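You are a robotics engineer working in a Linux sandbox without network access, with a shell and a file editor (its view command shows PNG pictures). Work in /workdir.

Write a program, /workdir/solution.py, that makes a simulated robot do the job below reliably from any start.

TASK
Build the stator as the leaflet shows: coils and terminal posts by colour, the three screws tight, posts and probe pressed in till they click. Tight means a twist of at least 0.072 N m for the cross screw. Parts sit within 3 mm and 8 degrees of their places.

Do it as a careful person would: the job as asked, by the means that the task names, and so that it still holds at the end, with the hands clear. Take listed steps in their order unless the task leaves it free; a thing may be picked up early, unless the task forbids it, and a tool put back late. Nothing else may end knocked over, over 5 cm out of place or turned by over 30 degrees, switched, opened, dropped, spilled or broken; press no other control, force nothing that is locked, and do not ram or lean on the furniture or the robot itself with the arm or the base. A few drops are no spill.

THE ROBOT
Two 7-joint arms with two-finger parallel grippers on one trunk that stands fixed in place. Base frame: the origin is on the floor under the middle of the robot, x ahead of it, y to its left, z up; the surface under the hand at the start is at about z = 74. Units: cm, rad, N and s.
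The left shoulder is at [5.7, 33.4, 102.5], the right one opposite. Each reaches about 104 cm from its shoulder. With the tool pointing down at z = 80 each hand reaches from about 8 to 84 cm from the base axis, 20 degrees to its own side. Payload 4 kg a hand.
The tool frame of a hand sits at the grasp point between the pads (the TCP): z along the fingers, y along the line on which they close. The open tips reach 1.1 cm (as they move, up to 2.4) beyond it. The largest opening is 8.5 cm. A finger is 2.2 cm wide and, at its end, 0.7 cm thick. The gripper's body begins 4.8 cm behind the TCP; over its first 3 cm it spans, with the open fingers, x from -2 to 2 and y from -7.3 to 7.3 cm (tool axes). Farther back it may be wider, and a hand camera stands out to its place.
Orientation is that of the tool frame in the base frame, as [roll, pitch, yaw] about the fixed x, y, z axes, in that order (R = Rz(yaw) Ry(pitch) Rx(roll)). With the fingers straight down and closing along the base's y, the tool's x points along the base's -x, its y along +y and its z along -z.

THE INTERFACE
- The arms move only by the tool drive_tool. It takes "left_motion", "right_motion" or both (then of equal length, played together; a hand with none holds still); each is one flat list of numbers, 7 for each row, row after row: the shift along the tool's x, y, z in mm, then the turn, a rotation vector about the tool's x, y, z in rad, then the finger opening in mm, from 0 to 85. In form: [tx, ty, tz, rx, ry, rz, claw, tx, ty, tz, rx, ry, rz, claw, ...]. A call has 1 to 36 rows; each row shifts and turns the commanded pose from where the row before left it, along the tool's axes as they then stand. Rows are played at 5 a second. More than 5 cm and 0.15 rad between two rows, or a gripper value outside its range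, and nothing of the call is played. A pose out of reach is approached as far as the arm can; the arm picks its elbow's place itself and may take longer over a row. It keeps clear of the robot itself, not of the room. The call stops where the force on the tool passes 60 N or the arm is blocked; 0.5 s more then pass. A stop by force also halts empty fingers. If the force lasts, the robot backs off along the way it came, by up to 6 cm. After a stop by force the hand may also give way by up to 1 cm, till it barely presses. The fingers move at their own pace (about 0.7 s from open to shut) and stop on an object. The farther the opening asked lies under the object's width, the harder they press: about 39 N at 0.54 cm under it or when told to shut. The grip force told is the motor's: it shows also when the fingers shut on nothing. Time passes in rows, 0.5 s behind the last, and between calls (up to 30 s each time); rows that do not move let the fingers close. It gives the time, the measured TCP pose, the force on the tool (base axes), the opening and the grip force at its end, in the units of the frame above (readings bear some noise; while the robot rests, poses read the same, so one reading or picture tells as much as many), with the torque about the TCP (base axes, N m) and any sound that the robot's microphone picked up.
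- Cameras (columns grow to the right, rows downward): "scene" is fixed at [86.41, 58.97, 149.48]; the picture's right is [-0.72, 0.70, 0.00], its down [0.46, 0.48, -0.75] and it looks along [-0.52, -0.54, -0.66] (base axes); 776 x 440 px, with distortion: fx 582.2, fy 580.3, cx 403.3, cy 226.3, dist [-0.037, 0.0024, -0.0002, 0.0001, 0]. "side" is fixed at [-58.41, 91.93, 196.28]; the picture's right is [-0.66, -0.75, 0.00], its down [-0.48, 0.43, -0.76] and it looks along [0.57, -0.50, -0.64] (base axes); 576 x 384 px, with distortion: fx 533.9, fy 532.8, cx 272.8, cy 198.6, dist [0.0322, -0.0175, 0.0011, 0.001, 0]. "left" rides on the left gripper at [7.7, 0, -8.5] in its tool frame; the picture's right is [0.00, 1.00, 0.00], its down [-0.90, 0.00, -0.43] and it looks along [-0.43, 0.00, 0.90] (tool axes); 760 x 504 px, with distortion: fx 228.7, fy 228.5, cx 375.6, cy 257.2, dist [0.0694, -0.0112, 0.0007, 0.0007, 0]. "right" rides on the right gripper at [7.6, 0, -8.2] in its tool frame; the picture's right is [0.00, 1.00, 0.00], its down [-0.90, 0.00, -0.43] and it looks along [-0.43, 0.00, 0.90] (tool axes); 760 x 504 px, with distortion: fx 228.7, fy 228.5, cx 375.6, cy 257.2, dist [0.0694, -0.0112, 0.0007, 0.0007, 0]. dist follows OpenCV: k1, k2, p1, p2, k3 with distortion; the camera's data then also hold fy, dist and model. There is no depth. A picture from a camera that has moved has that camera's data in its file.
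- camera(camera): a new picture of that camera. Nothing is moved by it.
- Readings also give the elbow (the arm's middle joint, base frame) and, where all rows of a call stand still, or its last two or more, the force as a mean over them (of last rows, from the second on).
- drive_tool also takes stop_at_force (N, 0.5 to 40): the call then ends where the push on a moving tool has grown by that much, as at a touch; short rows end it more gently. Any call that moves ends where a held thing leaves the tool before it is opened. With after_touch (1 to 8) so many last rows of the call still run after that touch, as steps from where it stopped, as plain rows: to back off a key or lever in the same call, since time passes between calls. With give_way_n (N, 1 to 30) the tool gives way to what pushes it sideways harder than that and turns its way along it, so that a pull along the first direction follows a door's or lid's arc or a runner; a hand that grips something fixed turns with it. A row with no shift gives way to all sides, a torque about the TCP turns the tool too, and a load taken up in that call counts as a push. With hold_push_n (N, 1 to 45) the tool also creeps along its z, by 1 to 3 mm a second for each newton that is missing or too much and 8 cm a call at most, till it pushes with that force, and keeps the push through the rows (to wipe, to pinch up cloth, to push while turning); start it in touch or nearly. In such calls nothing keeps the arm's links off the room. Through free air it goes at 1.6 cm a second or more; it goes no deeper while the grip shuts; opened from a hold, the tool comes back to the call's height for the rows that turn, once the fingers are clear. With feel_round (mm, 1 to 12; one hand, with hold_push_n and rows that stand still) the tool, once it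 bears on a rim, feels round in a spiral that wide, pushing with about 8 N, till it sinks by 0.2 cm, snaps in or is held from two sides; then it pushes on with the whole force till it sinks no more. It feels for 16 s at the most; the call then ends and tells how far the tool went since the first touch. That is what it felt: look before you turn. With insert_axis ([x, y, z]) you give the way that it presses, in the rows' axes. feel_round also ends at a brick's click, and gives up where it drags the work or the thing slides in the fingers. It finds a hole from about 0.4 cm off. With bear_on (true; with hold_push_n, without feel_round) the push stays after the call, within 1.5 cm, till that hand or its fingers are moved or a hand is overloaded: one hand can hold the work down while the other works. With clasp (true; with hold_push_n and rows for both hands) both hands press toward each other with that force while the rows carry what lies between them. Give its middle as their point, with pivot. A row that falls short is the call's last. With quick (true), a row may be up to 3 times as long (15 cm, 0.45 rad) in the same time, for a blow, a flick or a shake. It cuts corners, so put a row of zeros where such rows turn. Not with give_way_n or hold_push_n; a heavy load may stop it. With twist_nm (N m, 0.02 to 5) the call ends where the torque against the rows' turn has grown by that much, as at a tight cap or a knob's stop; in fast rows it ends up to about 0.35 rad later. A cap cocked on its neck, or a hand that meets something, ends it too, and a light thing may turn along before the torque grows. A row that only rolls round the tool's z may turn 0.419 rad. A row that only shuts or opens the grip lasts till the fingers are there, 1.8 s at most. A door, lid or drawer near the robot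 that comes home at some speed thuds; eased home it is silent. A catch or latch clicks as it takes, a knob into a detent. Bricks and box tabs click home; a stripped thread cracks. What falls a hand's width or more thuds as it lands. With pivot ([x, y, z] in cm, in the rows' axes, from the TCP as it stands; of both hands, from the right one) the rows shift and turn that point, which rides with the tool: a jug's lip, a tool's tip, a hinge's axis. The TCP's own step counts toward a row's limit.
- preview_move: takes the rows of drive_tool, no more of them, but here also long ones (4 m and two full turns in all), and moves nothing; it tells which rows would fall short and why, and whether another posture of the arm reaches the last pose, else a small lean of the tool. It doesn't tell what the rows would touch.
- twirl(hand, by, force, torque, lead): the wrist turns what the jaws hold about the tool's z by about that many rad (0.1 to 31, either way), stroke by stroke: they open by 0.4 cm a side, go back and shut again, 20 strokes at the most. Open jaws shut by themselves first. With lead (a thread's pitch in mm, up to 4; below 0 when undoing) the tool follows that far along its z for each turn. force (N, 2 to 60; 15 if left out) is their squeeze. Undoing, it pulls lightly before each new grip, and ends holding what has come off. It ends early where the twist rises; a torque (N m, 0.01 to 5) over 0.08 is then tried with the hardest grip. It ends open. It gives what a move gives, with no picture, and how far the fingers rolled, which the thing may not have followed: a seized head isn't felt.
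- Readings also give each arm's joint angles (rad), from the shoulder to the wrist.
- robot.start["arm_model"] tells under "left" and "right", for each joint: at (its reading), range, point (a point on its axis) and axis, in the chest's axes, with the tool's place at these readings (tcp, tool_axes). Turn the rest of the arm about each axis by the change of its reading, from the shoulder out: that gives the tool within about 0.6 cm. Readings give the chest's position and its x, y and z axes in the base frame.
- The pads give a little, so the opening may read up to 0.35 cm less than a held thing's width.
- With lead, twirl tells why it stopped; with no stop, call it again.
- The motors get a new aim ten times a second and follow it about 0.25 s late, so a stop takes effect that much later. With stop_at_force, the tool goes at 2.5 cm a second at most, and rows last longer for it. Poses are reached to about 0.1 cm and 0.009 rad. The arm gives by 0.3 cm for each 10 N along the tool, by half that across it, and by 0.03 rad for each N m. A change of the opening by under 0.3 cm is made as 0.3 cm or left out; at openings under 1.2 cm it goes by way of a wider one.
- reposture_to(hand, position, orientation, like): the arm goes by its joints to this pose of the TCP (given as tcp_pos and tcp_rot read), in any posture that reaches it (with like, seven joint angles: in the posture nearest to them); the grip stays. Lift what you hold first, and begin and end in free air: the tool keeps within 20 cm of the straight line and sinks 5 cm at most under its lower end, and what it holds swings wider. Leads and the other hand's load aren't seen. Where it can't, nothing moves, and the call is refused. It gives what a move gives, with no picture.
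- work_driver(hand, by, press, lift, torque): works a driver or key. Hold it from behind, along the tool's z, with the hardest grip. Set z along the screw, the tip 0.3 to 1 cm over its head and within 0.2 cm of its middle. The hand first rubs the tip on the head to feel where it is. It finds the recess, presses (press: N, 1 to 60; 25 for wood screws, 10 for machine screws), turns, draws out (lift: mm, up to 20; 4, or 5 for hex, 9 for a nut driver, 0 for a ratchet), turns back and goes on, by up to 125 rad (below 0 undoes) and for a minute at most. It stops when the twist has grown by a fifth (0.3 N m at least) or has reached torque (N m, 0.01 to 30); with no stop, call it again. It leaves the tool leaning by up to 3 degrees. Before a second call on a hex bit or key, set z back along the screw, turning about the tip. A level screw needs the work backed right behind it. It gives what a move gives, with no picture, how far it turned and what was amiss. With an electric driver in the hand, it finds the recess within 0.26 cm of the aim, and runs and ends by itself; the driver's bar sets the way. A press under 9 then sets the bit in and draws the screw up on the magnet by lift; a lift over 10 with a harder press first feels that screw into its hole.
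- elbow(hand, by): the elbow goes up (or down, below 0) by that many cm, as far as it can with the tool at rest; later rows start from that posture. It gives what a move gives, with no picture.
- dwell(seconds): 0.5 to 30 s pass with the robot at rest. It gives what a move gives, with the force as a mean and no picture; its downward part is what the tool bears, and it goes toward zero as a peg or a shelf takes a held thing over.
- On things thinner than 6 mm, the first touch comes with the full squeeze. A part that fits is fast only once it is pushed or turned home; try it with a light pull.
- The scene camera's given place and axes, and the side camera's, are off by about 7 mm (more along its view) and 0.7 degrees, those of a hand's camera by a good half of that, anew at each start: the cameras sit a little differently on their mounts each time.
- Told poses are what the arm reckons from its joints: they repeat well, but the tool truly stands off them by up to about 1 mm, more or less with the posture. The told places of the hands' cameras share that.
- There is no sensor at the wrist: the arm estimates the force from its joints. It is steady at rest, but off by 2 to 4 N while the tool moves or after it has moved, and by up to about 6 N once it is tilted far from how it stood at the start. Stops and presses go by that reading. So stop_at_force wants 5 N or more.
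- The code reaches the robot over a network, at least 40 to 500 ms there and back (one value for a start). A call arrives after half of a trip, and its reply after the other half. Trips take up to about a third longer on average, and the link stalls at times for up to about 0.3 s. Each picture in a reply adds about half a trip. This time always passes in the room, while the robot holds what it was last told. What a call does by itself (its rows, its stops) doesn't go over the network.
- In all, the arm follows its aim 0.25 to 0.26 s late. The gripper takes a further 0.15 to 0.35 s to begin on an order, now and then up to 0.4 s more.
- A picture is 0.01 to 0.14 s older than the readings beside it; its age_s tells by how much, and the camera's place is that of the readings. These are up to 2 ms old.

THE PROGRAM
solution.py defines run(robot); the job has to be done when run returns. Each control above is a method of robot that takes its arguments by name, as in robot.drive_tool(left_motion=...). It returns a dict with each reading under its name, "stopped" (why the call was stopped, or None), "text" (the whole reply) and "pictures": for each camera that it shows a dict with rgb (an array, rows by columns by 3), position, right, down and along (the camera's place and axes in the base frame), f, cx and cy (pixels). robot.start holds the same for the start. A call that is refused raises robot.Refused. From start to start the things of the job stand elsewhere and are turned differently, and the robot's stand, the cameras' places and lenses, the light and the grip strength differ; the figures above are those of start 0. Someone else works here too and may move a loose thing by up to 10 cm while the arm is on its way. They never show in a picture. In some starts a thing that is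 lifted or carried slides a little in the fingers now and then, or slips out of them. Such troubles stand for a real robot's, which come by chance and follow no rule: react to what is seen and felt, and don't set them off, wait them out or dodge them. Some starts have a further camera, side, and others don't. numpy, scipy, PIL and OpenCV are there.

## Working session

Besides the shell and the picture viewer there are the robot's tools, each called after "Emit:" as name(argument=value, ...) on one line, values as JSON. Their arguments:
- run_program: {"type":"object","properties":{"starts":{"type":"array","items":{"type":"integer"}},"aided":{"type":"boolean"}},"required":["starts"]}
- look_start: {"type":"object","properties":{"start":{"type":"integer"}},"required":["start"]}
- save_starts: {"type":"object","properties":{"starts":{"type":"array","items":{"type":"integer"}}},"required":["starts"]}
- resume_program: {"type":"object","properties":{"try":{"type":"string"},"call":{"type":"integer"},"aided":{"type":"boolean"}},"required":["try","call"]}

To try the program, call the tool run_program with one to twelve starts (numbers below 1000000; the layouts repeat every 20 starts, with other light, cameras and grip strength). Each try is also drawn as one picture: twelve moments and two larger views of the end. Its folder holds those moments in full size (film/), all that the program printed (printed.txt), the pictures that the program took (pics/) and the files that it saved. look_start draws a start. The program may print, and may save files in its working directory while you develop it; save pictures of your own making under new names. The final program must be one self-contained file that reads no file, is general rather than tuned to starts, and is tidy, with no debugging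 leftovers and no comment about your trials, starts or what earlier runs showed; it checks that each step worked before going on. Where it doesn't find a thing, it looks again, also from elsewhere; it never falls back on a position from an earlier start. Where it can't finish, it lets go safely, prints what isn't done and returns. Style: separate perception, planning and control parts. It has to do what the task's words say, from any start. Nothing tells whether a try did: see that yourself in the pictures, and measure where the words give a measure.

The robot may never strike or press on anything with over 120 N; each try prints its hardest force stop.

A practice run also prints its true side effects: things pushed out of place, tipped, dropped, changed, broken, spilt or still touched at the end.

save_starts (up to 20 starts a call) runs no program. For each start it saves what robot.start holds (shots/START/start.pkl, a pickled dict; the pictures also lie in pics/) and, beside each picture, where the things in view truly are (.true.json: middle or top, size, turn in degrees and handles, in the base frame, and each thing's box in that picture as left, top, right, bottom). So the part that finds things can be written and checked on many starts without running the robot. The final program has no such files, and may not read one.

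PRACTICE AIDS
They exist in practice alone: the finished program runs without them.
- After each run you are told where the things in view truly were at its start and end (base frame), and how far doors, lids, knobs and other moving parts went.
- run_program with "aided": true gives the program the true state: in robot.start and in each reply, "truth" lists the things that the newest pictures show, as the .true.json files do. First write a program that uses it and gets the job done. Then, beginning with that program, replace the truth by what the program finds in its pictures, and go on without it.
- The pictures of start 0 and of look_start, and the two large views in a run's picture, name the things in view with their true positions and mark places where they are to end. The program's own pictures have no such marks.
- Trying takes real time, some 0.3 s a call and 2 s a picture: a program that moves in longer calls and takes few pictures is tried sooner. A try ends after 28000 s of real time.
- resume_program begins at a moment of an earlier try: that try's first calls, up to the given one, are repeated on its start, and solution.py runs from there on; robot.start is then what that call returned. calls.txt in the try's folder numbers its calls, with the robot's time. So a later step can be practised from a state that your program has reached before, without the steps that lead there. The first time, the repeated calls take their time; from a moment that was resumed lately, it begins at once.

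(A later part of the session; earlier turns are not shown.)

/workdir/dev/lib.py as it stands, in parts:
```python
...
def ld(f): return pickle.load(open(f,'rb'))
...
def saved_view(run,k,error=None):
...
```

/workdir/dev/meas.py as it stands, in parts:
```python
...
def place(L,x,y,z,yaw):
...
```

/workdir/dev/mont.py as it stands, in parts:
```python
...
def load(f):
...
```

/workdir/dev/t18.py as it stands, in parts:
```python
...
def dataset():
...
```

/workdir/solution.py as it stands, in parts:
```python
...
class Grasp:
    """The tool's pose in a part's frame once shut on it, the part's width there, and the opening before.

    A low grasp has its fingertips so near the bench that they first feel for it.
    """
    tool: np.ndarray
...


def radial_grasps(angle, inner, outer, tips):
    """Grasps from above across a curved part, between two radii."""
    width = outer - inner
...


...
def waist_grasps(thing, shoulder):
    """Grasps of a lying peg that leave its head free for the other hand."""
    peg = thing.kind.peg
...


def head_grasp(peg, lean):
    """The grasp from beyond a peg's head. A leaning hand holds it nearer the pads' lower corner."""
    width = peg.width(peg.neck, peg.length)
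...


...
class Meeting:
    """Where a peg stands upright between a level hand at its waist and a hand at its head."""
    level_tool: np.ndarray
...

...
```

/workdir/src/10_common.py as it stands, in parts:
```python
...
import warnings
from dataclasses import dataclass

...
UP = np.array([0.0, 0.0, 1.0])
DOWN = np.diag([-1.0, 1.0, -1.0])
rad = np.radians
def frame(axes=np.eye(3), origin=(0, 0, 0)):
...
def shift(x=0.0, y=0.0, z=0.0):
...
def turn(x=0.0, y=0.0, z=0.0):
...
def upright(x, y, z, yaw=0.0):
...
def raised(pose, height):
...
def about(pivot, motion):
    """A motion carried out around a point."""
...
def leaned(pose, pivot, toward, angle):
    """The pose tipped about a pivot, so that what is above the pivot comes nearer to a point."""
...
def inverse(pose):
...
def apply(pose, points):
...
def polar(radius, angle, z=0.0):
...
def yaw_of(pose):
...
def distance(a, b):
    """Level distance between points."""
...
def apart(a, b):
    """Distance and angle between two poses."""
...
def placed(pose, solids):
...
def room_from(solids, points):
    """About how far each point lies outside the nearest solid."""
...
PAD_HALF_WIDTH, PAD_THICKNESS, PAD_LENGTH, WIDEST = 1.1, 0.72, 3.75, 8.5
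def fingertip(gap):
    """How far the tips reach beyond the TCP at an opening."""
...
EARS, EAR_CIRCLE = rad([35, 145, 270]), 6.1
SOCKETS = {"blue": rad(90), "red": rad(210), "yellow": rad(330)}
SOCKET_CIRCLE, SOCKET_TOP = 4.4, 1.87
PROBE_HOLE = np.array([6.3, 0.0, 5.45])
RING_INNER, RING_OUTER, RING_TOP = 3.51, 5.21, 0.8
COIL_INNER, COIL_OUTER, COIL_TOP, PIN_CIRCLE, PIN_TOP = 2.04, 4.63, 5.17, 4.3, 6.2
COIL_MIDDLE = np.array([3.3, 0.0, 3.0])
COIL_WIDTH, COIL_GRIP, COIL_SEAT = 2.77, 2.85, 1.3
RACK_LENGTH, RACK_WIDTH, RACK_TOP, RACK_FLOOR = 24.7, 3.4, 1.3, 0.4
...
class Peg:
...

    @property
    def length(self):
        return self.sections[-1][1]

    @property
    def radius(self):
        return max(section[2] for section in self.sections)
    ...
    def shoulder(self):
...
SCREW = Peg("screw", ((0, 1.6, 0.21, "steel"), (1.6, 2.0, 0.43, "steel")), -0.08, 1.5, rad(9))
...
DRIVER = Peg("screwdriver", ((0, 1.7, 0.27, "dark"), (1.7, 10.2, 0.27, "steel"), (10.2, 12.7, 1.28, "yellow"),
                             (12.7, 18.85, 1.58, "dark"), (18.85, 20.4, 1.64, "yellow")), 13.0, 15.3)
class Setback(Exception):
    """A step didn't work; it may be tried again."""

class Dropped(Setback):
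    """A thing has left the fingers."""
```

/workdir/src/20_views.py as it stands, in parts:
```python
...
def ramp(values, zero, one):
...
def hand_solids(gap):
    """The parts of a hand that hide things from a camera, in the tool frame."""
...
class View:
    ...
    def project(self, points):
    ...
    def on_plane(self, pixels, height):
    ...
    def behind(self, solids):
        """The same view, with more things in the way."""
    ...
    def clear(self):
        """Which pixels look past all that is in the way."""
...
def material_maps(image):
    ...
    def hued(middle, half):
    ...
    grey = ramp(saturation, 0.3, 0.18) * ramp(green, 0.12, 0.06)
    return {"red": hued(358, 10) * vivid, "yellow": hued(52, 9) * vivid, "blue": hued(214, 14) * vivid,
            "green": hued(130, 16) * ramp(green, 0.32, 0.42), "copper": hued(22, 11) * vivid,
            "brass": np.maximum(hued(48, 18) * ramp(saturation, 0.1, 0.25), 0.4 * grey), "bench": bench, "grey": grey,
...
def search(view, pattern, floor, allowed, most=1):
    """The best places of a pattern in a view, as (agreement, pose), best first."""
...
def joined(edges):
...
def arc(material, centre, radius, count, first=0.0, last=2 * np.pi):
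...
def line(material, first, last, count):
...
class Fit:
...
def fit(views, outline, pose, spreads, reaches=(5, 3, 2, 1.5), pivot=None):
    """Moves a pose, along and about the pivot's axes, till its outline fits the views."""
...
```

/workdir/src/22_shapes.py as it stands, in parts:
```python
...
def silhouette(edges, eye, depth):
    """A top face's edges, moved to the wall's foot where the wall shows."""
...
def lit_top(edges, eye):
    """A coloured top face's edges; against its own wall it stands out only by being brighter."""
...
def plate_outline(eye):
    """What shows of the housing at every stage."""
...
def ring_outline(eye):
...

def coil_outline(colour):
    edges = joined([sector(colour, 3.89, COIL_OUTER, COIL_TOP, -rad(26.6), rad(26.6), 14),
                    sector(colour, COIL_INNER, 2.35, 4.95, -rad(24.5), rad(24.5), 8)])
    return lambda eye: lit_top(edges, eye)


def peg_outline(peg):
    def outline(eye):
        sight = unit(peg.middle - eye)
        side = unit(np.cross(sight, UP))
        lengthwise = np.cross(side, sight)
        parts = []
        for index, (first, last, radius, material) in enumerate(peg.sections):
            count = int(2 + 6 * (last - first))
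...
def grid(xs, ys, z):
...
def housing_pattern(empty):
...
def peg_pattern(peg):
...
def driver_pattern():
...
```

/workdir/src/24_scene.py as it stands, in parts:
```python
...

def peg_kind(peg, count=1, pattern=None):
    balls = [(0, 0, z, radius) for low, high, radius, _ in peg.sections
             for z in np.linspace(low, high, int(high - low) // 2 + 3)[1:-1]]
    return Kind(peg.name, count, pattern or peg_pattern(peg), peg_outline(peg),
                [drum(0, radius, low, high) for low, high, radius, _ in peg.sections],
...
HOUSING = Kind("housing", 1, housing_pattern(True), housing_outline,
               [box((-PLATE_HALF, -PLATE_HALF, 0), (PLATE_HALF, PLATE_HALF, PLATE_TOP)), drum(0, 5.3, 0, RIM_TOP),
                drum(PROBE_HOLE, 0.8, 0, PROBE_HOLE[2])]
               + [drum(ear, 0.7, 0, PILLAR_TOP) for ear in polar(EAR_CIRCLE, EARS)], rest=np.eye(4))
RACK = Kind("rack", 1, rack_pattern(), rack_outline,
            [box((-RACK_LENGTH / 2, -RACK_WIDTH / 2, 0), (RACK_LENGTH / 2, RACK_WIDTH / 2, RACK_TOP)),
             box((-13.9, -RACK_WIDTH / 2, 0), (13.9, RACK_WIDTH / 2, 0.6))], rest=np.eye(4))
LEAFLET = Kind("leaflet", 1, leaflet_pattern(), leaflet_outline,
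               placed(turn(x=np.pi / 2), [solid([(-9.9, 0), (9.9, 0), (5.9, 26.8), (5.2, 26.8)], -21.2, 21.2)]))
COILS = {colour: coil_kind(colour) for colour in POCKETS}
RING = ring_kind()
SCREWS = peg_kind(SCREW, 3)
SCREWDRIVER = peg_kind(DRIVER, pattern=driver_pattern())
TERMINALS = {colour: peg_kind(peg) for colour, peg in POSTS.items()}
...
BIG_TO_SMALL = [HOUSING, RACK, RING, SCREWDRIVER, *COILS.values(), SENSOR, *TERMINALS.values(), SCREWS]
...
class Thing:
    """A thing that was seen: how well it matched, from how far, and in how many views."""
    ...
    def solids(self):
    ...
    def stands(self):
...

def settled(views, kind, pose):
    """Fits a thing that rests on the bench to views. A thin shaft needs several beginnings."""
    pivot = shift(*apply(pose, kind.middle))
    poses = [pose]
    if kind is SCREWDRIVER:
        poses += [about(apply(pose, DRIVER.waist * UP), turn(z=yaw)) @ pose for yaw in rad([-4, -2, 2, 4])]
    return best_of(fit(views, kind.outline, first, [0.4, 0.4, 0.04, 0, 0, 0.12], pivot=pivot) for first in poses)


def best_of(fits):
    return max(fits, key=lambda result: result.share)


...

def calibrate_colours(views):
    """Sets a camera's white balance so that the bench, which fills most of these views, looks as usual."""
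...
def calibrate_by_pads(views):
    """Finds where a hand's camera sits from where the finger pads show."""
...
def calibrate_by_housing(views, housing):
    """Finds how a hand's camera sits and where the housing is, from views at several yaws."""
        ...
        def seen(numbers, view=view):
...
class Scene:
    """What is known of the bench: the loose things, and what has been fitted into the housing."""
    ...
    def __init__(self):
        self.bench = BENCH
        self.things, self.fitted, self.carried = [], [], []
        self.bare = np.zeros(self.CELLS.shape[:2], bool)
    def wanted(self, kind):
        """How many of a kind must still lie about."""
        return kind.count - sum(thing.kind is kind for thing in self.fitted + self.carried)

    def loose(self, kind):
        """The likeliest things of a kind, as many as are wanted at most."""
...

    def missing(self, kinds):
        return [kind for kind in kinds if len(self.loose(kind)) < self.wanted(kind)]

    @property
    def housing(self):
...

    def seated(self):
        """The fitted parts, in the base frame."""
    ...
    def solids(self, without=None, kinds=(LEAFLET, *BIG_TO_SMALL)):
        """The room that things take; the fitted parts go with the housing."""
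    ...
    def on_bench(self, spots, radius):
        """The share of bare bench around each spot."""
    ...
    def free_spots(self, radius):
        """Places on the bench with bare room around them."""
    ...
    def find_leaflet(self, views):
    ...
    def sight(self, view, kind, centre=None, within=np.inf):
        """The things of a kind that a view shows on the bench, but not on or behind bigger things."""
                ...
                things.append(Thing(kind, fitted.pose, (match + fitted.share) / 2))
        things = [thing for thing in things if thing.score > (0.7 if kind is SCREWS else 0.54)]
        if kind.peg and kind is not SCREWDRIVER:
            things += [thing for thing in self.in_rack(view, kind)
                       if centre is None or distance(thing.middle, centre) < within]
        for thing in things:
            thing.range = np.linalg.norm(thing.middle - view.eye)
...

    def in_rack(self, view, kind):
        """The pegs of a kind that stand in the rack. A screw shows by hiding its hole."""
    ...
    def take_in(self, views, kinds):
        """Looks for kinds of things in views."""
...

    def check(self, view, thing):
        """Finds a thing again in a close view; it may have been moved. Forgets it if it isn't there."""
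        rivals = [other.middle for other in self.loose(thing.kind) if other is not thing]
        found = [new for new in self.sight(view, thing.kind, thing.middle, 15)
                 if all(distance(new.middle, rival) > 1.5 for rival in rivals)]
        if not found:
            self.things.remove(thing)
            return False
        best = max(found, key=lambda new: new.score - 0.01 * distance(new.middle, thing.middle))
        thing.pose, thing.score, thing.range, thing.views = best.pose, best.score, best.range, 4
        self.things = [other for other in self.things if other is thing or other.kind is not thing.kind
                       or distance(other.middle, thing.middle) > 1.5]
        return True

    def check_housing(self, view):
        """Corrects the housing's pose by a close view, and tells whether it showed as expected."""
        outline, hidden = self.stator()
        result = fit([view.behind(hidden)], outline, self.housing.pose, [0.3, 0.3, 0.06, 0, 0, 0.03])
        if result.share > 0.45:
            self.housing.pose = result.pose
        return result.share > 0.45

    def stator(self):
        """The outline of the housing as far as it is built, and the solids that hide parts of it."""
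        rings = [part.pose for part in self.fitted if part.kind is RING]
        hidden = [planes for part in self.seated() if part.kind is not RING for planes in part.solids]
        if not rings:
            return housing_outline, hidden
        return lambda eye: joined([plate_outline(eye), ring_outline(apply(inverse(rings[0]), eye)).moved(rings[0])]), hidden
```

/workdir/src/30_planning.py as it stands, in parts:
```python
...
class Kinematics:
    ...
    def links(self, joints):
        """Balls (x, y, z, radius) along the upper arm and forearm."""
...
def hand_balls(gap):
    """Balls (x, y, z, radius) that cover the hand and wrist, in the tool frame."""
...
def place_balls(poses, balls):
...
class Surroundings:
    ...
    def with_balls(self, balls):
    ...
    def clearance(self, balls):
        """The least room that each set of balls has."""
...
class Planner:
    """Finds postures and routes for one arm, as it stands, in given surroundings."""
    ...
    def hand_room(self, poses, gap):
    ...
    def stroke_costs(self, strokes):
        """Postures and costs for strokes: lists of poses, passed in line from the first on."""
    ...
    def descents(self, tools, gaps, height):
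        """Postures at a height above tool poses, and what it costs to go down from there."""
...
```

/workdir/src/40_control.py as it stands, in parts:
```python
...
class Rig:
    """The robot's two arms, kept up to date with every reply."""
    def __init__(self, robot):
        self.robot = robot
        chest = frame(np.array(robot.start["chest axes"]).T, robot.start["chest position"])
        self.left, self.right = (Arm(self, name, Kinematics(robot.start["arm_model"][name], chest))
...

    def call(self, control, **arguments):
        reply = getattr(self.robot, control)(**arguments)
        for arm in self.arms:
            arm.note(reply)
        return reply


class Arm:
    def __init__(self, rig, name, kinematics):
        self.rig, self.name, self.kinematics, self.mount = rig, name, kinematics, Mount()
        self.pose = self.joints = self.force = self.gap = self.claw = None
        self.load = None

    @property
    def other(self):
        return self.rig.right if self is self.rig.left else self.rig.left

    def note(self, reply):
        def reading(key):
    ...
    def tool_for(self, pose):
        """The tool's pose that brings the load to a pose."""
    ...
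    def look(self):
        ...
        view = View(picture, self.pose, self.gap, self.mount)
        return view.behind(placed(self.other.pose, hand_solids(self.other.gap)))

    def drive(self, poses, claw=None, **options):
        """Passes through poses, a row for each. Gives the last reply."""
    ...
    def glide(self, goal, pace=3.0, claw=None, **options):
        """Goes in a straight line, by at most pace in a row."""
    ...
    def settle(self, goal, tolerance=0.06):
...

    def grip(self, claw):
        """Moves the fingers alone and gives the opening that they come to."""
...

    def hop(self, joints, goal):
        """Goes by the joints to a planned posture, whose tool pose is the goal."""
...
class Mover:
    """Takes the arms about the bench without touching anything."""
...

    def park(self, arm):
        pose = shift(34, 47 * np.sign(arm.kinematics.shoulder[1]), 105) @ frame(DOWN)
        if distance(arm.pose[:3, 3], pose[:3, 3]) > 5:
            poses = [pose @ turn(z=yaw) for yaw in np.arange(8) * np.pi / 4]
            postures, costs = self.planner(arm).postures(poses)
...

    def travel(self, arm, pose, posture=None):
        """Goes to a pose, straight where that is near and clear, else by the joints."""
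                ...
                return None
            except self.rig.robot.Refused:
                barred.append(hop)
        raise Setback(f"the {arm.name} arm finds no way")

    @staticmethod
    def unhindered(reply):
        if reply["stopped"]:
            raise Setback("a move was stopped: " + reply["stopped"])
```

```bash
cd /workdir; python - <<'E'
import re
p='src/22_shapes.py'; s=open(p).read()
old=s[s.index("def coil_outline(colour):"):s.index("def peg_outline(peg):")]
new='''def coil_outline(colour):
    """The coloured caps of yoke and shoe; towards the winding only their tops stand out."""
    caps, tops = [], []
    for open_side, wound_side, top, depth, half, count in ((COIL_OUTER, 3.89, COIL_TOP, 0.85, rad(26.6), 14),
                                                           (COIL_INNER, 2.35, 4.95, 0.65, -rad(24.5), 8)):
        ends = [line(colour, polar(wound_side, -half, top), polar(open_side, -half, top), 6),
                line(colour, polar(open_side, half, top), polar(wound_side, half, top), 6)]
        caps.append((joined([arc(colour, top * UP, open_side, count, -half, half)] + ends), depth))
        tops.append(arc(colour, top * UP, wound_side, count, half, -half))
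    return lambda eye: joined([lit_top(joined(tops), eye)] + [silhouette(cap, eye, depth) for cap, depth in caps])


'''
s=s.replace(old,new); open(p,'w').write(s)
p='src/20_views.py'; s=open(p).read()
s=s.replace('''    return {"red": hued(358, 10) * vivid, "yellow": hued(52, 9) * vivid, "blue": hued(214, 14) * vivid,
''','''    glaring = hued(62, 16) * ramp(saturation, 0.15, 0.25) * ramp(value, 215, 240)
    return {"red": hued(358, 10) * vivid, "yellow": np.maximum(hued(52, 9) * vivid, glaring),
            "blue": hued(214, 14) * vivid,
''')
open(p,'w').write(s)
p='src/24_scene.py'; s=open(p).read()
old=s[s.index("def settled("):s.index("def best_of(")]
new='''def settled(views, kind, pose):
    """Fits a thing that rests on the bench to views. Arcs and thin shafts need several beginnings."""
    pivot = shift(*apply(pose, kind.middle))
    poses = [pose]
    if kind is SCREWDRIVER:
        poses += [about(apply(pose, DRIVER.waist * UP), turn(z=yaw)) @ pose for yaw in rad([-4, -2, 2, 4])]
    if kind in COILS.values():
        poses += [pose @ turn(z=yaw) for yaw in rad([-14, -7, 7, 14])]
    return best_of(fit(views, kind.outline, first, [0.4, 0.4, 0.04, 0, 0, 0.12], pivot=pivot) for first in poses)


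'''
s=s.replace(old,new); open(p,'w').write(s)
E
cd dev; cat > t19.py <<'E'
from t18 import *
D=dataset();res={c:[] for c in COILS};t=time.time()
for r,k,c,true in D:
    v=saved_view(r,k);kind=COILS[c]
    found=search(v,kind.pattern,true[2,3],lambda s:distance(s,apply(true,COIL_MIDDLE))<4,2)
    m,f=max(((m,settled([v],kind,p)) for m,p in found),key=lambda x:x[0]+x[1].share)
    d=inverse(true)@f.pose; res[c].append([m,f.share,*(apply(d,COIL_MIDDLE)-COIL_MIDDLE)[:2],np.degrees(yaw_of(d))])
for c,x in res.items(): print(c,np.mean(x,0),np.min(x,0),np.max(x,0))
print(time.time()-t)
E
python t19.py
```

```text
red [ 0.971  0.922 -0.018  0.001  0.05 ] [ 0.707  0.747 -0.184 -0.162 -0.699] [1.    1.    0.134 0.186 1.204]
yellow [ 0.988  0.891 -0.008  0.017  0.109] [ 0.819  0.677 -0.162 -0.114 -1.307] [1.    1.    0.139 0.194 0.951]
blue [ 0.974  0.92  -0.01   0.001  0.038] [ 0.476  0.876 -0.215 -0.191 -0.969] [1.    0.968 0.152 0.176 0.682]
19.454450130462646
```

```bash
cd /workdir/dev
cat > fake.py <<'E'
from lib import *
SC=ld('/workdir/tmp/scenes.pkl'); KINDS={k.name:k for k in [LEAFLET,*BIG_TO_SMALL]}
class FakeRobot:
    class Refused(Exception): pass
    def __init__(s,n): s.start=ld(f'/workdir/shots/{n}/start.pkl')
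def scene_of(n,scene=None):
    sc=scene or Scene(); d=SC[n]; sc.things=[Thing(KINDS[a],b,c) for a,b,c in d['things']]; sc.bare=d['bare']; return sc
E
cat > t20.py <<'E'
from fake import *
for n in range(20):
    rig=Rig(FakeRobot(n)); sc=scene_of(n); mv=Mover(rig,sc); H=sc.housing.pose
    if min(distance(H[:3,3],a.kinematics.shoulder) for a in rig.arms)<50: print(n,H[:2,3].round(),'near'); 
    def need(arm,point,length,up):
        for lean in range(0,25,2):
            tools=[leaned(upright(*point,y)@frame(DOWN)@shift(z=-length),point,arm.kinematics.shoulder,rad(lean)) for y in np.arange(8)*np.pi/4]
            c=mv.planner(arm).stroke_costs([[raised(t,up),t] for t in tools])[1]
            if np.isfinite(c).sum()>=4: return lean
        return 99
    dr=[[need(a,apply(H,polar(EAR_CIRCLE,e,8.2)),18.3,2) for e in EARS] for a in rig.arms]
    pr=[[need(a,apply(H,p),2.4,3) for p in [*polar(SOCKET_CIRCLE,np.array(list(SOCKETS.values())),10.9),PROBE_HOLE+3*UP]] for a in rig.arms]
    d=sc.loose(SCREWDRIVER)[0]
    print(n,H[:2,3].round(),'driver L',dr[0],'R',dr[1],'press L',pr[0],'R',pr[1],'drv at',apply(d.pose,13*UP)[:2].round(),rig.left.kinematics.shoulder.round())
E
python t20.py | grep -v near
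```

```text
0 [41.  1.] driver L [0, 0, 0] R [0, 0, 0] press L [0, 0, 0, 0] R [0, 0, 0, 0] drv at [ 32. -40.] [  6.  33. 102.]
1 [57. 11.] driver L [0, 0, 0] R [4, 0, 6] press L [0, 0, 0, 0] R [0, 0, 2, 2] drv at [ 45. -27.] [  6.  33. 102.]
2 [58. 14.] driver L [0, 0, 0] R [10, 0, 6] press L [0, 0, 0, 0] R [0, 0, 6, 8] drv at [ 37. -32.] [  6.  33. 102.]
3 [42. -9.] driver L [0, 0, 0] R [0, 0, 0] press L [0, 0, 0, 0] R [0, 0, 0, 0] drv at [ 39. -42.] [  6.  34. 102.]
4 [34.  9.] driver L [0, 0, 0] R [0, 0, 0] press L [0, 0, 0, 0] R [0, 0, 0, 0] drv at [ 29. -32.] [  6.  33. 102.]
5 [57.  2.] driver L [0, 0, 0] R [2, 0, 0] press L [0, 0, 0, 0] R [0, 0, 0, 0] drv at [ 49. -35.] [  6.  33. 102.]
6 [69.  8.] driver L [6, 6, 0] R [8, 16, 6] press L [4, 0, 0, 0] R [12, 10, 0, 0] drv at [ 51. -32.] [  6.  33. 102.]
7 [52.  8.] driver L [0, 0, 0] R [0, 2, 0] press L [0, 0, 0, 0] R [0, 0, 0, 0] drv at [ 44. -35.] [  6.  33. 102.]
8 [42.  4.] driver L [0, 0, 0] R [0, 0, 0] press L [0, 0, 0, 0] R [0, 0, 0, 0] drv at [ 32. -30.] [  6.  34. 102.]
9 [42.  5.] driver L [0, 0, 0] R [0, 0, 0] press L [0, 0, 0, 0] R [0, 0, 0, 0] drv at [ 32. -27.] [  6.  33. 102.]
10 [59.  4.] driver L [0, 2, 0] R [0, 0, 2] press L [0, 0, 0, 0] R [0, 0, 0, 0] drv at [ 42. -36.] [  6.  34. 102.]
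11 [37. -8.] driver L [0, 0, 0] R [0, 0, 0] press L [0, 0, 0, 0] R [0, 0, 0, 0] drv at [ 35. -46.] [  6.  34. 102.]
12 [50.  2.] driver L [0, 0, 0] R [0, 0, 0] press L [0, 0, 0, 0] R [0, 0, 0, 0] drv at [ 41. -35.] [  6.  33. 102.]
13 [29.  4.] driver L [0, 0, 0] R [0, 0, 0] press L [0, 0, 0, 0] R [0, 0, 0, 0] drv at [ 27. -35.] [  6.  33. 102.]
14 [35. -6.] driver L [0, 0, 0] R [0, 0, 0] press L [0, 0, 0, 0] R [0, 0, 0, 0] drv at [ 27. -45.] [  6.  34. 102.]
15 [48.  2.] driver L [0, 0, 0] R [0, 0, 0] press L [0, 0, 0, 0] R [0, 0, 0, 0] drv at [ 34. -35.] [  6.  33. 102.]
16 [68. -3.] driver L [14, 4, 2] R [6, 8, 0] press L [6, 0, 4, 10] R [4, 0, 0, 0] drv at [ 47. -40.] [  6.  33. 102.]
17 [57.  2.] driver L [0, 0, 0] R [2, 0, 0] press L [0, 0, 0, 0] R [0, 0, 0, 0] drv at [ 47. -29.] [  6.  34. 102.]
18 [ 57. -10.] driver L [0, 8, 0] R [0, 0, 0] press L [0, 0, 0, 0] R [0, 0, 0, 0] drv at [ 43. -46.] [  6.  34. 102.]
19 [63.  7.] driver L [2, 0, 0] R [4, 10, 0] press L [0, 0, 0, 0] R [4, 0, 0, 0] drv at [ 42. -36.] [  6.  33. 102.]
```

```bash
cd /workdir; cp -r src tmp/src_old1; python - <<'E'
p='src/10_common.py'; s=open(p).read()
s=s[:s.index("class Dropped(Setback):")]+'''class Refusal(Setback):
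    """The robot wouldn't make a move."""


class Lost(Setback):
    """A thing has got away, from where it was last."""

    def __init__(self, thing):
        super().__init__(f"the {thing.kind.name} has got away")
        self.thing = thing
'''
s=s.replace("COIL_WIDTH, COIL_GRIP, COIL_SEAT = 2.77, 2.85, 1.3","COIL_WIDTH, COIL_GRIP, COIL_SEAT = 2.77, 3.4, 1.3")
open(p,'w').write(s)

p='src/22_shapes.py'; s=open(p).read()
s=s.replace('''def peg_kind(peg, count=1, pattern=None):''','''def peg_kind(peg, count=1, pattern=None, outline=None):''')
s=s.replace("pattern or peg_pattern(peg), peg_outline(peg),","pattern or peg_pattern(peg), outline or peg_outline(peg),") if "pattern or peg_pattern(peg), peg_outline(peg)," in s else s
open(p,'w').write(s)

p='src/24_scene.py'; s=open(p).read()
s=s.replace('''def peg_kind(peg, count=1, pattern=None):''','''def peg_kind(peg, count=1, pattern=None, outline=None):''')
s=s.replace("pattern or peg_pattern(peg), peg_outline(peg),","pattern or peg_pattern(peg), outline or peg_outline(peg),")
s=s.replace("peg_kind(DRIVER, pattern=driver_pattern())","peg_kind(DRIVER, 1, driver_pattern(), driver_outline)")
s=s.replace('''    if kind in COILS.values():
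        poses +=''','''    if kind in TERMINALS.values():
        poses.append(about(pivot[:3, 3], turn(z=np.pi)) @ pose)
    if kind in COILS.values():
        poses +=''')
s=s.replace('''"""Fits a thing that rests on the bench to views. Arcs and thin shafts need several beginnings."""''','''"""Fits a thing that rests on the bench to views. Thin shafts, like ends and arcs need several beginnings."""''')
s=s.replace('''def calibrate_colours(views):''','''def bit_in_view(view, pose):
    """Fits the held driver's end, seen against the bench. It tips about the place where the pads hold it."""
    grip = view.tool @ shift(z=fingertip(view.gap) - 1.2)
    firsts = [grip @ turn(x, y) @ inverse(grip) @ view.tool @ pose
              for x in np.linspace(-0.075, 0.075, 7) for y in np.linspace(-0.12, 0.12, 9)]
    found = best_of(fit([view], bit_outline, first, [0, 0, 0, 0.03, 0.03, 0], (4, 3, 2, 1.5), grip) for first in firsts)
    return Fit(inverse(view.tool) @ found.pose, found.share, found.sureness)


def in_seat(view, kind, seat):
    """Fits a part that was let go at its seat; it may have stuck higher up."""
    return best_of(fit([view], kind.outline, raised(seat, height), [0.3, 0.3, 0.3, 0.04, 0.04, 0.05],
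                       pivot=shift(*apply(seat, kind.middle))) for height in (0, 0.8, 1.6))


def calibrate_colours(views):''')
s=s.replace("self.things, self.fitted, self.carried = [], [], []","self.things, self.fitted = [], []")
s=s.replace("for thing in self.fitted + self.carried)","for thing in self.fitted)")
s=s.replace('''    def missing(self, kinds):
        return [kind for kind in kinds if len(self.loose(kind)) < self.wanted(kind)]
''','''    def misses(self, kind):
        return len(self.loose(kind)) < self.wanted(kind)
''')
s=s.replace('''    def seated(self):''','''    @property
    def ring(self):
        """The fitted ring, or None."""
        return next((part for part in self.fitted if part.kind is RING), None)

    def seated(self):''')
s=s.replace('''        things = [thing for thing in things if thing.score > (0.7 if kind is SCREWS else 0.54)]
''','''        things = [thing for thing in things if thing.score > (0.7 if kind is SCREWS else 0.54)]
        for driver in self.loose(SCREWDRIVER) if kind is SCREWS else ():
            shaft = apply(driver.pose, np.arange(-1, 11, 0.5)[:, None] * UP)
            things = [thing for thing in things if not self.lines_up(view, thing.middle, shaft)]
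''')
s=s.replace('''    def in_rack(self, view, kind):''','''    @staticmethod
    def lines_up(view, point, others):
        """Whether a view shows a point next to one of some others."""
        return distance(view.on_plane(view.project(others), point[2]), point).min() < 1.2

    def in_rack(self, view, kind):''')
old=s[s.index("    def check(self, view, thing):"):]
new='''    def check(self, view, thing):
        """Finds a thing again in a close view; it may have been moved. Forgets it if it isn't there."""
        for other in self.loose(RACK) + self.loose(SCREWDRIVER):
            if other is not thing and distance(other.middle, thing.middle) < 18:
                found = settled([view], other.kind, other.pose)
                other.pose = found.pose if found.share > 0.5 else other.pose
        rivals = [other.middle for other in self.loose(thing.kind) if other is not thing]
        found = [new for new in self.sight(view, thing.kind, thing.middle, 15)
                 if all(distance(new.middle, rival) > 1.5 for rival in rivals)]
        if not found:
            self.things.remove(thing)
            return False
        best = max(found, key=lambda new: new.score - 0.01 * distance(new.middle, thing.middle))
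        thing.pose, thing.score, thing.range, thing.views = best.pose, best.score, best.range, 4
        self.things = [other for other in self.things if other is thing or other.kind is not thing.kind
                       or distance(other.middle, thing.middle) > 1.5]
        return True

    def check_housing(self, view):
        """Corrects the poses of housing and ring by a close view. Tells whether the housing has been moved."""
        found, moved = self.fit_stator(view, self.housing.pose), False
        if found.share < 0.45:
            places = search(view, housing_pattern(not self.ring), self.bench,
                            lambda spots: distance(spots, self.housing.middle) < 20, 3)
            best = best_of([found] + [self.fit_stator(view, pose) for _, pose in places])
            found, moved = best, best.share > 0.45 and best is not found
        if found.share > 0.45:
            self.housing.pose = found.pose
            if self.ring:
                ring = fit([view.behind(self.hiding())], ring_outline, found.pose @ self.ring.pose,
                           [0.1, 0.1, 0, 0, 0, 0.02], (3, 2, 1.5))
                self.ring.pose = inverse(found.pose) @ ring.pose if ring.share > 0.5 else self.ring.pose
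        return moved

    def hiding(self):
        """The solids of the fitted parts that hide some of housing and ring."""
        return [planes for part in self.seated() if part.kind is not RING for planes in part.solids]

    def fit_stator(self, view, pose):
        """Fits the housing, as far as it is built."""
        def with_ring(eye):
            ring = self.ring.pose
            return joined([plate_outline(eye), ring_outline(apply(inverse(ring), eye)).moved(ring)])

        hiding = placed(pose @ inverse(self.housing.pose), self.hiding())
        return fit([view.behind(hiding)], with_ring if self.ring else housing_outline, pose,
                   [0.3, 0.3, 0.06, 0, 0, 0.03])
'''
s=s.replace(old,new)
open(p,'w').write(s)
E
cat > src/32_tasks.py <<'E'


HOVER, BACK_OFF = 8.0, 5.0


@dataclass
class Grasp:
    """The tool's pose in a part's frame once shut on it, the part's width there, and the opening before.

    A low grasp has its fingertips so near the bench that they first feel for it.
    """
    tool: np.ndarray
    width: float
    opening: float
    cost: float = 0.0
    low: bool = False


def radial_grasps(angle, inner, outer, tips, leans=(0,)):
    """Grasps from above across a curved part, between two radii."""
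    width = outer - inner
    return [Grasp(turn(z=angle) @ upright(inner + width / 2, 0, tips, yaw) @ turn(y=lean) @ frame(DOWN)
                  @ shift(z=-fingertip(width)), width, width + 1.1, 8 * abs(lean))
            for yaw in (-np.pi / 2, np.pi / 2) for lean in leans]


COIL_GRASPS = radial_grasps(0, COIL_OUTER - COIL_WIDTH, COIL_OUTER, COIL_GRIP, rad([0, -9, 9]))
RING_GRASPS = [grasp for angle in rad([0, 68, 112, 180, 235, 305])
               for grasp in radial_grasps(angle, np.sqrt(RING_INNER ** 2 - PAD_HALF_WIDTH ** 2), RING_OUTER, 0.15)]


def low_grasps(thing, place, yaw, held, width, opening, shoulder, leans):
    """Grasps of a lying peg with the fingertips down at the bench; the hand leans for more reach.

    Place and yaw are the pads' on the bench, from the peg's tip. The pads must reach past the held heights on it.
    """
    ground = thing.pose @ inverse(thing.kind.rest)
    centre = apply(ground, [place[0] - thing.kind.peg.length / 2, place[1], 0])
    held = apply(thing.pose, np.outer(held, UP))
    corners = [(x * PAD_HALF_WIDTH, y * (opening / 2 + PAD_THICKNESS), fingertip(width))
               for x in (-1, 1) for y in (-1, 1)]
    grasps = []
    for flip, lean in itertools.product((0, np.pi), leans):
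        tool = upright(*centre, yaw_of(ground) + yaw + flip) @ frame(DOWN) @ shift(z=-fingertip(width))
        tool = leaned(tool, centre + thing.kind.peg.radius * UP, shoulder, lean)
        tool = raised(tool, centre[2] + 0.08 - apply(tool, corners)[:, 2].min())
        depth = fingertip(width) - apply(inverse(tool), held)[:, 2].max()
        if depth > 0.15:
            grasps.append(Grasp(inverse(thing.pose) @ tool, width, opening, 4 * lean + ramp(depth, 0.4, 0), True))
    return grasps


def cross_grasps(thing, station, play, shoulder, leans):
    """Grasps across a lying peg, with the pads' middle at a height on it."""
    peg = thing.kind.peg
    low, high, radius, _ = max((section for section in peg.sections
                                if section[0] < station + 0.8 and section[1] > station - 0.8), key=lambda s: s[2])
    if peg.width(station - PAD_HALF_WIDTH - 0.2, station + PAD_HALF_WIDTH + 0.2) > 2 * radius + 0.2:
        return []
    held = np.clip(station + 0.7 * (peg is SCREW), low, high)
    return low_grasps(thing, (station, 0), 0, [held], 2 * radius, 2 * radius + play, shoulder, leans)


def waist_grasps(thing, shoulder):
    """Grasps of a lying peg that leave its head free for the other hand."""
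    peg = thing.kind.peg
    return cross_grasps(thing, peg.waist, 1.1, shoulder, (0,) if peg is SCREW else rad([0, 7]))


def head_grasp(peg, lean):
    """The grasp from beyond a peg's head. A leaning hand holds it nearer the pads' lower corner."""
    width = peg.width(peg.neck, peg.length)
    tool = shift(z=peg.neck) @ turn(y=lean) @ frame(DOWN) @ shift(np.clip(2 * lean, -0.5, 0.5), 0, -fingertip(width))
    return Grasp(tool, width, width + 1.3, 8 * abs(lean))


def spun(grasp, count=12):
    """A grasp of a peg, from all sides."""
    return [replace(grasp, tool=turn(z=yaw) @ grasp.tool) for yaw in np.arange(count) * 2 * np.pi / count]


def any_grasps(thing, shoulder):
    """All the ways to take a thing up as it lies or stands."""
    peg, leans = thing.kind.peg, rad([0, 6, 12, 19, 27])
    if not peg:
        return RING_GRASPS if thing.kind is RING else COIL_GRASPS
    if thing.stands:
        return [grasp for lean in rad([0, -10, 10, -20, 20]) for grasp in spun(head_grasp(peg, lean))]
    if peg is DRIVER:
        return cross_grasps(thing, peg.waist, 1.1, shoulder, leans)
    grasps = [grasp for station in np.arange(-0.3, peg.length + 0.5, 0.45)
              for grasp in cross_grasps(thing, station, 0.8, shoulder, leans)]
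    for side in (0, -0.4, 0.4, -0.75, 0.75):
        grasps += [replace(grasp, cost=grasp.cost + 0.5 + abs(side)) for grasp in low_grasps(
            thing, (peg.length / 2, side), np.pi / 2, [0, peg.length], peg.length, peg.length + 0.8, shoulder, leans)]
    return grasps


def resting(thing):
    """How a thing is best left on the bench, with its middle over the origin and the bench at height zero.

    A peg that is held upright is left aslant on its tip, to lie down.
    """
    pose = turn(y=0.3) @ shift(z=0.1) if thing.kind.peg and thing.stands else thing.kind.rest
    return shift(*apply(pose, thing.kind.middle) * [-1, -1, 0]) @ pose


@dataclass
class Transfer:
    """A way for an arm to take a thing up, with the posture above it; then perhaps a goal and its posture."""
    cost: float
    arm: object
    thing: Thing
    grasp: Grasp
    first: np.ndarray
    goal: int = None
    last: np.ndarray = None


def plan_picks(arm, planner, thing, grasps):
    """The ways for an arm to take a thing up, best first."""
    postures, costs = planner.descents([thing.pose @ grasp.tool for grasp in grasps],
                                       [grasp.opening for grasp in grasps], HOVER)
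    return sorted((Transfer(cost + grasp.cost, arm, thing, grasp, posture)
                   for grasp, posture, cost in zip(grasps, postures, costs) if np.isfinite(cost)),
                  key=lambda pick: pick.cost)


def plan_placing(picks, planner, goals):
    """The best of the picks that can be brought to one of some goals, or None."""
    pairs = list(itertools.product(picks, range(len(goals))))
    postures, costs = planner.descents([goals[k] @ pick.grasp.tool for pick, k in pairs],
                                       [pick.grasp.width + 0.5 for pick, _ in pairs], HOVER)
    return cheapest(replace(pick, cost=pick.cost + cost + 0.04 * np.abs(posture - pick.first).sum(), goal=k,
                            last=posture) for (pick, k), posture, cost in zip(pairs, postures, costs))


def cheapest(plans):
    return min((plan for plan in plans if plan and np.isfinite(plan.cost)), key=lambda plan: plan.cost, default=None)


@dataclass
class Stance:
    """A pose of the tool, and the posture in which the arm comes to it or above it."""
    cost: float
    arm: object
    tool: np.ndarray
    posture: np.ndarray


def plan_stance(arm, planner, tools, gap, height, costs=0.0):
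    """The best of some poses for the tool to come down to from a height."""
    postures, more = planner.descents(tools, [gap] * len(tools), height)
    best = np.argmin(more + costs)
    return Stance((more + costs)[best], arm, tools[best], postures[best])


def plan_poke(arm, planner, point, tip, gap, height):
    """The best way to bring a tip, given in the tool frame, down on a point, leaning as little as can be."""
    for lean in rad(np.arange(0, 17, 2)):
        tools = [leaned(upright(*point, yaw) @ frame(DOWN) @ shift(*-tip), point, planner.kinematics.shoulder, lean)
                 for yaw in np.arange(12) * np.pi / 6]
        stance = plan_stance(arm, planner, tools, gap, height, 30 * lean)
        if np.isfinite(stance.cost):
            break
    return stance


def viewpoints(arm, planner, target, depth):
    """For each of twelve yaws, the best stance to look down on a point from."""
    leans = np.array([0, 0.25, 0.5])
    poses = [leaned(upright(*target, yaw) @ frame(DOWN) @ shift(-4, 0, -depth), target, planner.kinematics.shoulder,
                    lean) for yaw in np.arange(12) * np.pi / 6 for lean in leans]
    postures, costs = planner.postures(poses)
    costs = np.where(planner.hand_room(poses, 4.0) > 2.5, costs, np.inf).reshape(12, -1) + 2 * leans
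    return [Stance(costs.flat[k], arm, poses[k], postures[k]) for k in np.arange(12) * len(leans) + costs.argmin(1)]


def views_all_round(stances, roll):
    """Up to three of twelve viewpoints whose yaws differ widely, in the order of least turning from a roll."""
    triples = [[stance for stance in (stances[(first + k * apart_by) % 12] for k in range(3))
                if np.isfinite(stance.cost)] for first in range(12) for apart_by in (3, 4)]

    def cost(triple):
        rolls = [stance.posture[6] for stance in triple]
        return sum(stance.cost - 3 for stance in triple) + 0.05 * (max(rolls, default=0) - min(rolls, default=0))

    return sorted(min(triples, key=cost), key=lambda stance: -stance.posture[6] * np.sign(roll))


@dataclass
class Meeting:
    """Where a peg stands upright between a level hand at its waist and a hand at its head."""
    pose: np.ndarray
    waist: Grasp
    level: Stance
    head: Grasp
    above: Stance


def plan_meeting(giver, level, taker, above, kind, waist, head, spots):
    """Plans a handover over one of some (x, y, z, cost), given both arms with their planners and grasps."""
    facing = turn(z=-np.arctan2(waist.tool[1, 2], waist.tool[0, 2]))
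    height = (facing @ waist.tool)[2, 3]
    poses = np.array([upright(x, y, z - height, heading) for x, y, z, _ in spots
                      for heading in np.arange(16) * np.pi / 8])
    tools, extra = poses @ facing @ waist.tool, np.repeat(np.array(spots)[:, 3], 16)
    roomy = np.flatnonzero((level.hand_room(tools, waist.opening) > 2.5)
                           & (level.surroundings.clearance(place_balls(poses, kind.balls)) > 2.5))
    postures, costs = level.stroke_costs([[tools[k], tools[k] @ shift(z=-BACK_OFF)] for k in roomy])
    costs += extra[roomy] + 0.6 * ramp(postures[:, 5], 0.9, 0.3)
    for index in np.argsort(costs)[:np.isfinite(costs).sum()][:24]:
        pose, stance = poses[roomy[index]], Stance(costs[index], giver, tools[roomy[index]], postures[index])
        balls = np.r_[level.kinematics.links(stance.posture)[0], place_balls(stance.tool, hand_balls(waist.width))[0]]
        beside = Planner(above.kinematics, above.joints, above.surroundings.with_balls(balls))
        heads = [pose @ turn(z=side * np.pi / 2) @ head.tool for side in (-1, 1)]
        other = plan_stance(taker, beside, heads, head.opening, HOVER)
        if np.isfinite(other.cost):
            return Meeting(pose @ facing, waist, stance, head, other)
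    return None
E
sed -i 's/^from dataclasses import dataclass$/from dataclasses import dataclass, replace/' src/10_common.py
python - <<'E'
p='/workdir/src/40_control.py'; s=open(p).read()
s=s.replace('''        self.robot = robot
''','''        self.robot, self.clicks = robot, 0
''')
old=s[s.index("    def call(self, control, **arguments):"):s.index("class Arm:")]
new='''    def call(self, control, **arguments):
        """Uses a control, counts the clicks that are heard, and notices a load that is gone."""
        try:
            reply = getattr(self.robot, control)(**arguments)
        except self.robot.Refused as refusal:
            raise Refusal(str(refusal)) from refusal
        self.clicks += bool(re.search(r"heard:.*(snap|click)", reply["text"]))
        for arm in self.arms:
            arm.note(reply)
        for arm in self.arms:
            slipped = f"({arm.name} hand): the held thing left" in (reply["stopped"] or "")
            if arm.load and (slipped or arm.gap < arm.claw + 0.2):
                thing, arm.load = arm.held, None
                raise Lost(thing)
        return reply


'''
s=s.replace(old,new)
s=s.replace('''        return view.behind(placed(self.other.pose, hand_solids(self.other.gap)))
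''','''        return view.behind(placed(self.other.pose, hand_solids(self.other.gap)))
''')
s=s.replace('''    def grip(self, claw):''','''    def rise(self, height):
        self.glide(raised(self.pose, height), 2.0)

    def touch(self, tool, first, last):
        """Feels its way down between two heights over a tool pose, and gives the height where that ends."""
        if not self.glide(raised(tool, first), 1.0, stop_at_force=9)["stopped"]:
            self.settle(raised(tool, first))
            self.glide(raised(tool, last), 0.15, stop_at_force=6)
        return self.pose[2, 3] - tool[2, 3]

    def push(self, force, rows, **options):
        """Bears straight down with a force."""
        return self.drive([self.pose] * rows, hold_push_n=force, insert_axis=(-self.pose[2, :3]).tolist(), **options)

    def grip(self, claw):''')
s=s.replace('''    def hop(self, joints, goal):''','''    def close_on(self, width):
        """Grips hard, and tells whether what the fingers found is as wide as expected."""
        return abs(self.grip(width - 0.8) - width) < 0.13 + 0.08 * width

    def hop(self, joints, goal):''')
s=s.replace('''            except self.rig.robot.Refused:
                barred''','''            except Refusal:
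                barred''')
s=s.replace('''    def park(self, arm):
        pose = shift(34, 47 * np.sign(arm.kinematics.shoulder[1]), 105) @ frame(DOWN)
        if distance(arm.pose[:3, 3], pose[:3, 3]) > 5:
''','''    @staticmethod
    def berth(arm):
        return shift(34, 47 * np.sign(arm.kinematics.shoulder[1]), 105) @ frame(DOWN)

    def is_parked(self, arm):
        return np.linalg.norm((arm.pose - self.berth(arm))[:3, 3]) < 6

    def handiest(self, plans):
        """The best of some plans, or None; it takes time to change arms."""
        return cheapest(replace(plan, cost=plan.cost + 0.3 * (not self.is_parked(plan.arm.other)))
                        for plan in plans if plan)

    def park(self, arm):
        pose = self.berth(arm)
        if not self.is_parked(arm):
''')
s=s.replace('''    def travel(self, arm, pose, posture=None):''','''    def go_over(self, stance, height):
        if stance is None or not np.isfinite(stance.cost):
            raise Setback("a place is out of reach")
        self.send(stance.arm, raised(stance.tool, height), stance.posture)

    def travel(self, arm, pose, posture=None):''')
open(p,'w').write(s)
E
cat > src/42_lookout.py <<'E'


SURVEY = ((38, 12), (62, 12), (62, 42), (36, 45))


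class Lookout:
    """Takes the hands' cameras to where things can be seen."""

    def __init__(self, mover):
        self.mover, self.rig, self.scene = mover, mover.rig, mover.scene
        self.hint, self.visits = None, Counter()

    def survey(self):
        """Looks over the bench with both hands' cameras and calibrates them."""
        views = []
        for arm in self.rig.arms:
            arm.glide(raised(arm.pose, max(105 - arm.pose[2, 3], 0)), claw=2.0)
        for arm, side in zip(self.rig.arms, (1, -1)):
            for x, y in SURVEY:
                self.mover.send(arm, shift(x, side * y, 105) @ frame(DOWN))
                views.append(arm.look())
            calibrate_colours(views[-4:])
            calibrate_by_pads(views[-4::2])
        self.scene.things.clear()
        self.scene.find_leaflet(views)
        self.scene.take_in(views, BIG_TO_SMALL)
        housing = self.find(HOUSING)[0]
        for arm in self.rig.arms[::-1]:
            stances = viewpoints(arm, self.mover.planner(arm), housing.middle + 4 * UP, 12)
            views = [self.view_from(stance) for stance in views_all_round(stances, arm.joints[6])]
            housing.pose = calibrate_by_housing(views, housing.pose)
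            note("calibrated", arm.name, arm.mount.error, housing.pose[:3, 3], np.degrees(yaw_of(housing.pose)), len(views))
        self.scene.bench = housing.pose[2, 3]

    def view_from(self, stance):
        self.mover.go_over(stance, 0)
        return stance.arm.look()

    def look_at(self, target, depth, side=None):
        """A view down on a point, from one of three sides or from the handiest."""
        stances = [stance for arm in self.rig.arms
                   for k, stance in enumerate(viewpoints(arm, self.mover.planner(arm), target, depth))
                   if side in (None, k // 4)]
        return self.view_from(self.mover.handiest(stances))

    def search(self, kind, looks, enough):
        """Looks about the bench, beginning near the hint, until there is enough of a kind."""
        spots = grid(np.arange(26, 90, 14), np.arange(-70, 71, 14), self.scene.bench)
        spots = spots[self.scene.on_bench(spots, 6) > 0.3]
        hint = spots.mean(0) if self.hint is None else self.hint
        for _ in range(looks):
            if enough():
                return
            spot = min(spots, key=lambda spot: distance(spot, hint) + 45 * self.visits[tuple(spot)])
            self.visits[tuple(spot)] += 1
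            try:
                view = self.look_at(spot, 18, sum(self.visits.values()) % 3)
            except Setback:
                continue
            self.scene.take_in([view], [other for other in BIG_TO_SMALL if other is kind or self.scene.misses(other)])
            note("searched", kind.name, spot, [(t.middle, round(t.score, 2)) for t in self.scene.loose(kind)])

    def find(self, kind):
        """The things of a kind that lie about; at least one."""
        self.search(kind, 80, lambda: self.scene.loose(kind))
        if not self.scene.loose(kind):
            raise Missing(f"no {kind.name} is to be seen")
        return self.scene.loose(kind)

    def follow(self, thing):
        """Looks for a thing that has got away."""
        self.hint, self.visits = thing.middle, Counter()
        self.scene.things = [other for other in self.scene.things if other.kind is not thing.kind or other.views > 1]
        self.search(thing.kind, 8, lambda: not self.scene.misses(thing.kind))

    def confirm(self, view, thing):
        """Finds a thing again in a close view, or else notes where it was expected."""
        found = self.scene.check(view, thing)
        if not found:
            self.hint = thing.middle
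        return found
E
cat > src/44_handler.py <<'E'


class Handler:
    """Takes things up, passes them from hand to hand and sets them down."""

    def __init__(self, lookout):
        self.lookout, self.mover, self.rig, self.scene = lookout, lookout.mover, lookout.rig, lookout.scene
        self.homes, self.meeting = {}, None

    def plan_transfer(self, things, goals, into=None):
        """The best way to bring one of some things to one of some goals, by either arm, or None."""
        plans = []
        for arm, thing in itertools.product(self.rig.arms, things):
            picks = plan_picks(arm, self.mover.planner(arm, thing), thing, any_grasps(thing, arm.kinematics.shoulder))
            plans.append(plan_placing(picks[:12], self.mover.planner(arm, into or thing), goals))
        return self.mover.handiest(plans)

    def spare_poses(self, thing):
        """Poses for a thing on free bench, where both arms reach well and have room."""
        spots = self.scene.free_spots(thing.kind.pattern.size + 2)
        reach = np.max([distance(spots, arm.kinematics.shoulder) for arm in self.rig.arms], 0)
        room = room_from(self.scene.solids(), spots + 4 * UP)
        costs = 3 * ramp(np.abs(reach - 52), 6, 30) + ramp(room, 14, 3) + 0.01 * distance(spots, thing.middle)
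        return [upright(*spot, yaw) @ resting(thing) for spot in spots[np.argsort(costs)[:12:3]]
                for yaw in np.arange(6) * np.pi / 3]

    def pick(self, plan):
        """Takes a thing up. Gives False, with the hand empty, if it isn't as it was planned to be."""
        arm, thing, grasp = plan.arm, plan.thing, plan.grasp
        planned = thing.pose @ grasp.tool
        arm.grip(grasp.opening)
        self.mover.send(arm, raised(planned, HOVER), plan.first)
        if not self.lookout.confirm(arm.look(), thing):
            note("NOT THERE", thing.kind.name, thing.middle)
            return False
        tool = thing.pose @ grasp.tool
        length, angle = apart(planned, tool)
        note("pick", thing.kind.name, arm.name, thing.middle, round(thing.score, 2), np.round([length, angle, grasp.width, grasp.cost], 2))
        if length > 2 or angle > 0.3 or not plan_picks(arm, self.mover.planner(arm, thing), thing, [grasp]):
            return False
        self.homes.setdefault(thing.kind, thing.pose)
        self.take(arm, thing, grasp)
        self.scene.things.remove(thing)
        arm.rise(HOVER)
        return True

    def take(self, arm, thing, grasp):
        """Goes down to a thing from above it and grips it."""
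        tool = thing.pose @ grasp.tool
        arm.glide(raised(tool, HOVER - 1))
        if grasp.low:
            height = arm.touch(tool, 0.8, -0.7)
        else:
            if not arm.glide(tool, 1.0, stop_at_force=9)["stopped"]:
                arm.settle(tool)
            height = arm.pose[2, 3] - tool[2, 3]
        gripped = height < 0.35 and arm.close_on(grasp.width)
        note("gripped", gripped, round(height, 2), arm.gap, arm.force)
        if not gripped:
            arm.grip(grasp.opening)
            arm.rise(HOVER - height)
            raise Setback(f"the {thing.kind.name} couldn't be gripped")
        offset = (inverse(raised(tool, height * grasp.low)) @ arm.pose)[:3, 3]
        arm.load = Thing(thing.kind, shift(-offset[0], 0, -offset[2]) @ inverse(grasp.tool))

    @staticmethod
    def let_go(arm, play):
        """Opens the fingers a little, and gives the thing as it was held."""
        thing, arm.load = arm.held, None
        arm.grip(arm.gap + play)
        return thing

    def put_down(self, arm, poses):
        """Sets the load down on the bench in the best of some poses. Tells whether any is in reach."""
        stance = plan_stance(arm, self.mover.planner(arm), [arm.tool_for(pose) for pose in poses], arm.gap + 1, HOVER)
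        if not np.isfinite(stance.cost):
            return False
        self.mover.go_over(stance, HOVER)
        height = arm.touch(stance.tool, 1.2, -0.6)
        note("put down", round(height, 2), arm.held.middle)
        if height > 0.9:
            arm.rise(HOVER - height)
            raise Setback(f"something is in the way of the {arm.load.kind.name}")
        thing = self.let_go(arm, 1.1)
        arm.rise(HOVER)
        if thing.kind.peg and thing.stands:
            raise Lost(thing)
        self.scene.things.append(Thing(thing.kind, stance.tool @ inverse(arm.pose) @ raised(thing.pose, HOVER), views=4))
        return True

    def set_aside(self, arm):
        """Lays the load down on free bench."""
        if not self.put_down(arm, self.spare_poses(arm.held)):
            raise Setback(f"there is no room for the {arm.load.kind.name}")

    def restage(self, things):
        """Moves one of some things to where both hands can get at it."""
        plan = cheapest(self.plan_transfer([thing], self.spare_poses(thing)) for thing in things)
        if not plan:
            self.lookout.confirm(self.lookout.look_at(things[0].middle, 10), things[0])
            raise Setback(f"no hand can get at the {things[0].kind.name}")
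        if self.pick(plan):
            self.set_aside(plan.arm)
E
echo
```

```text
(no output)
```

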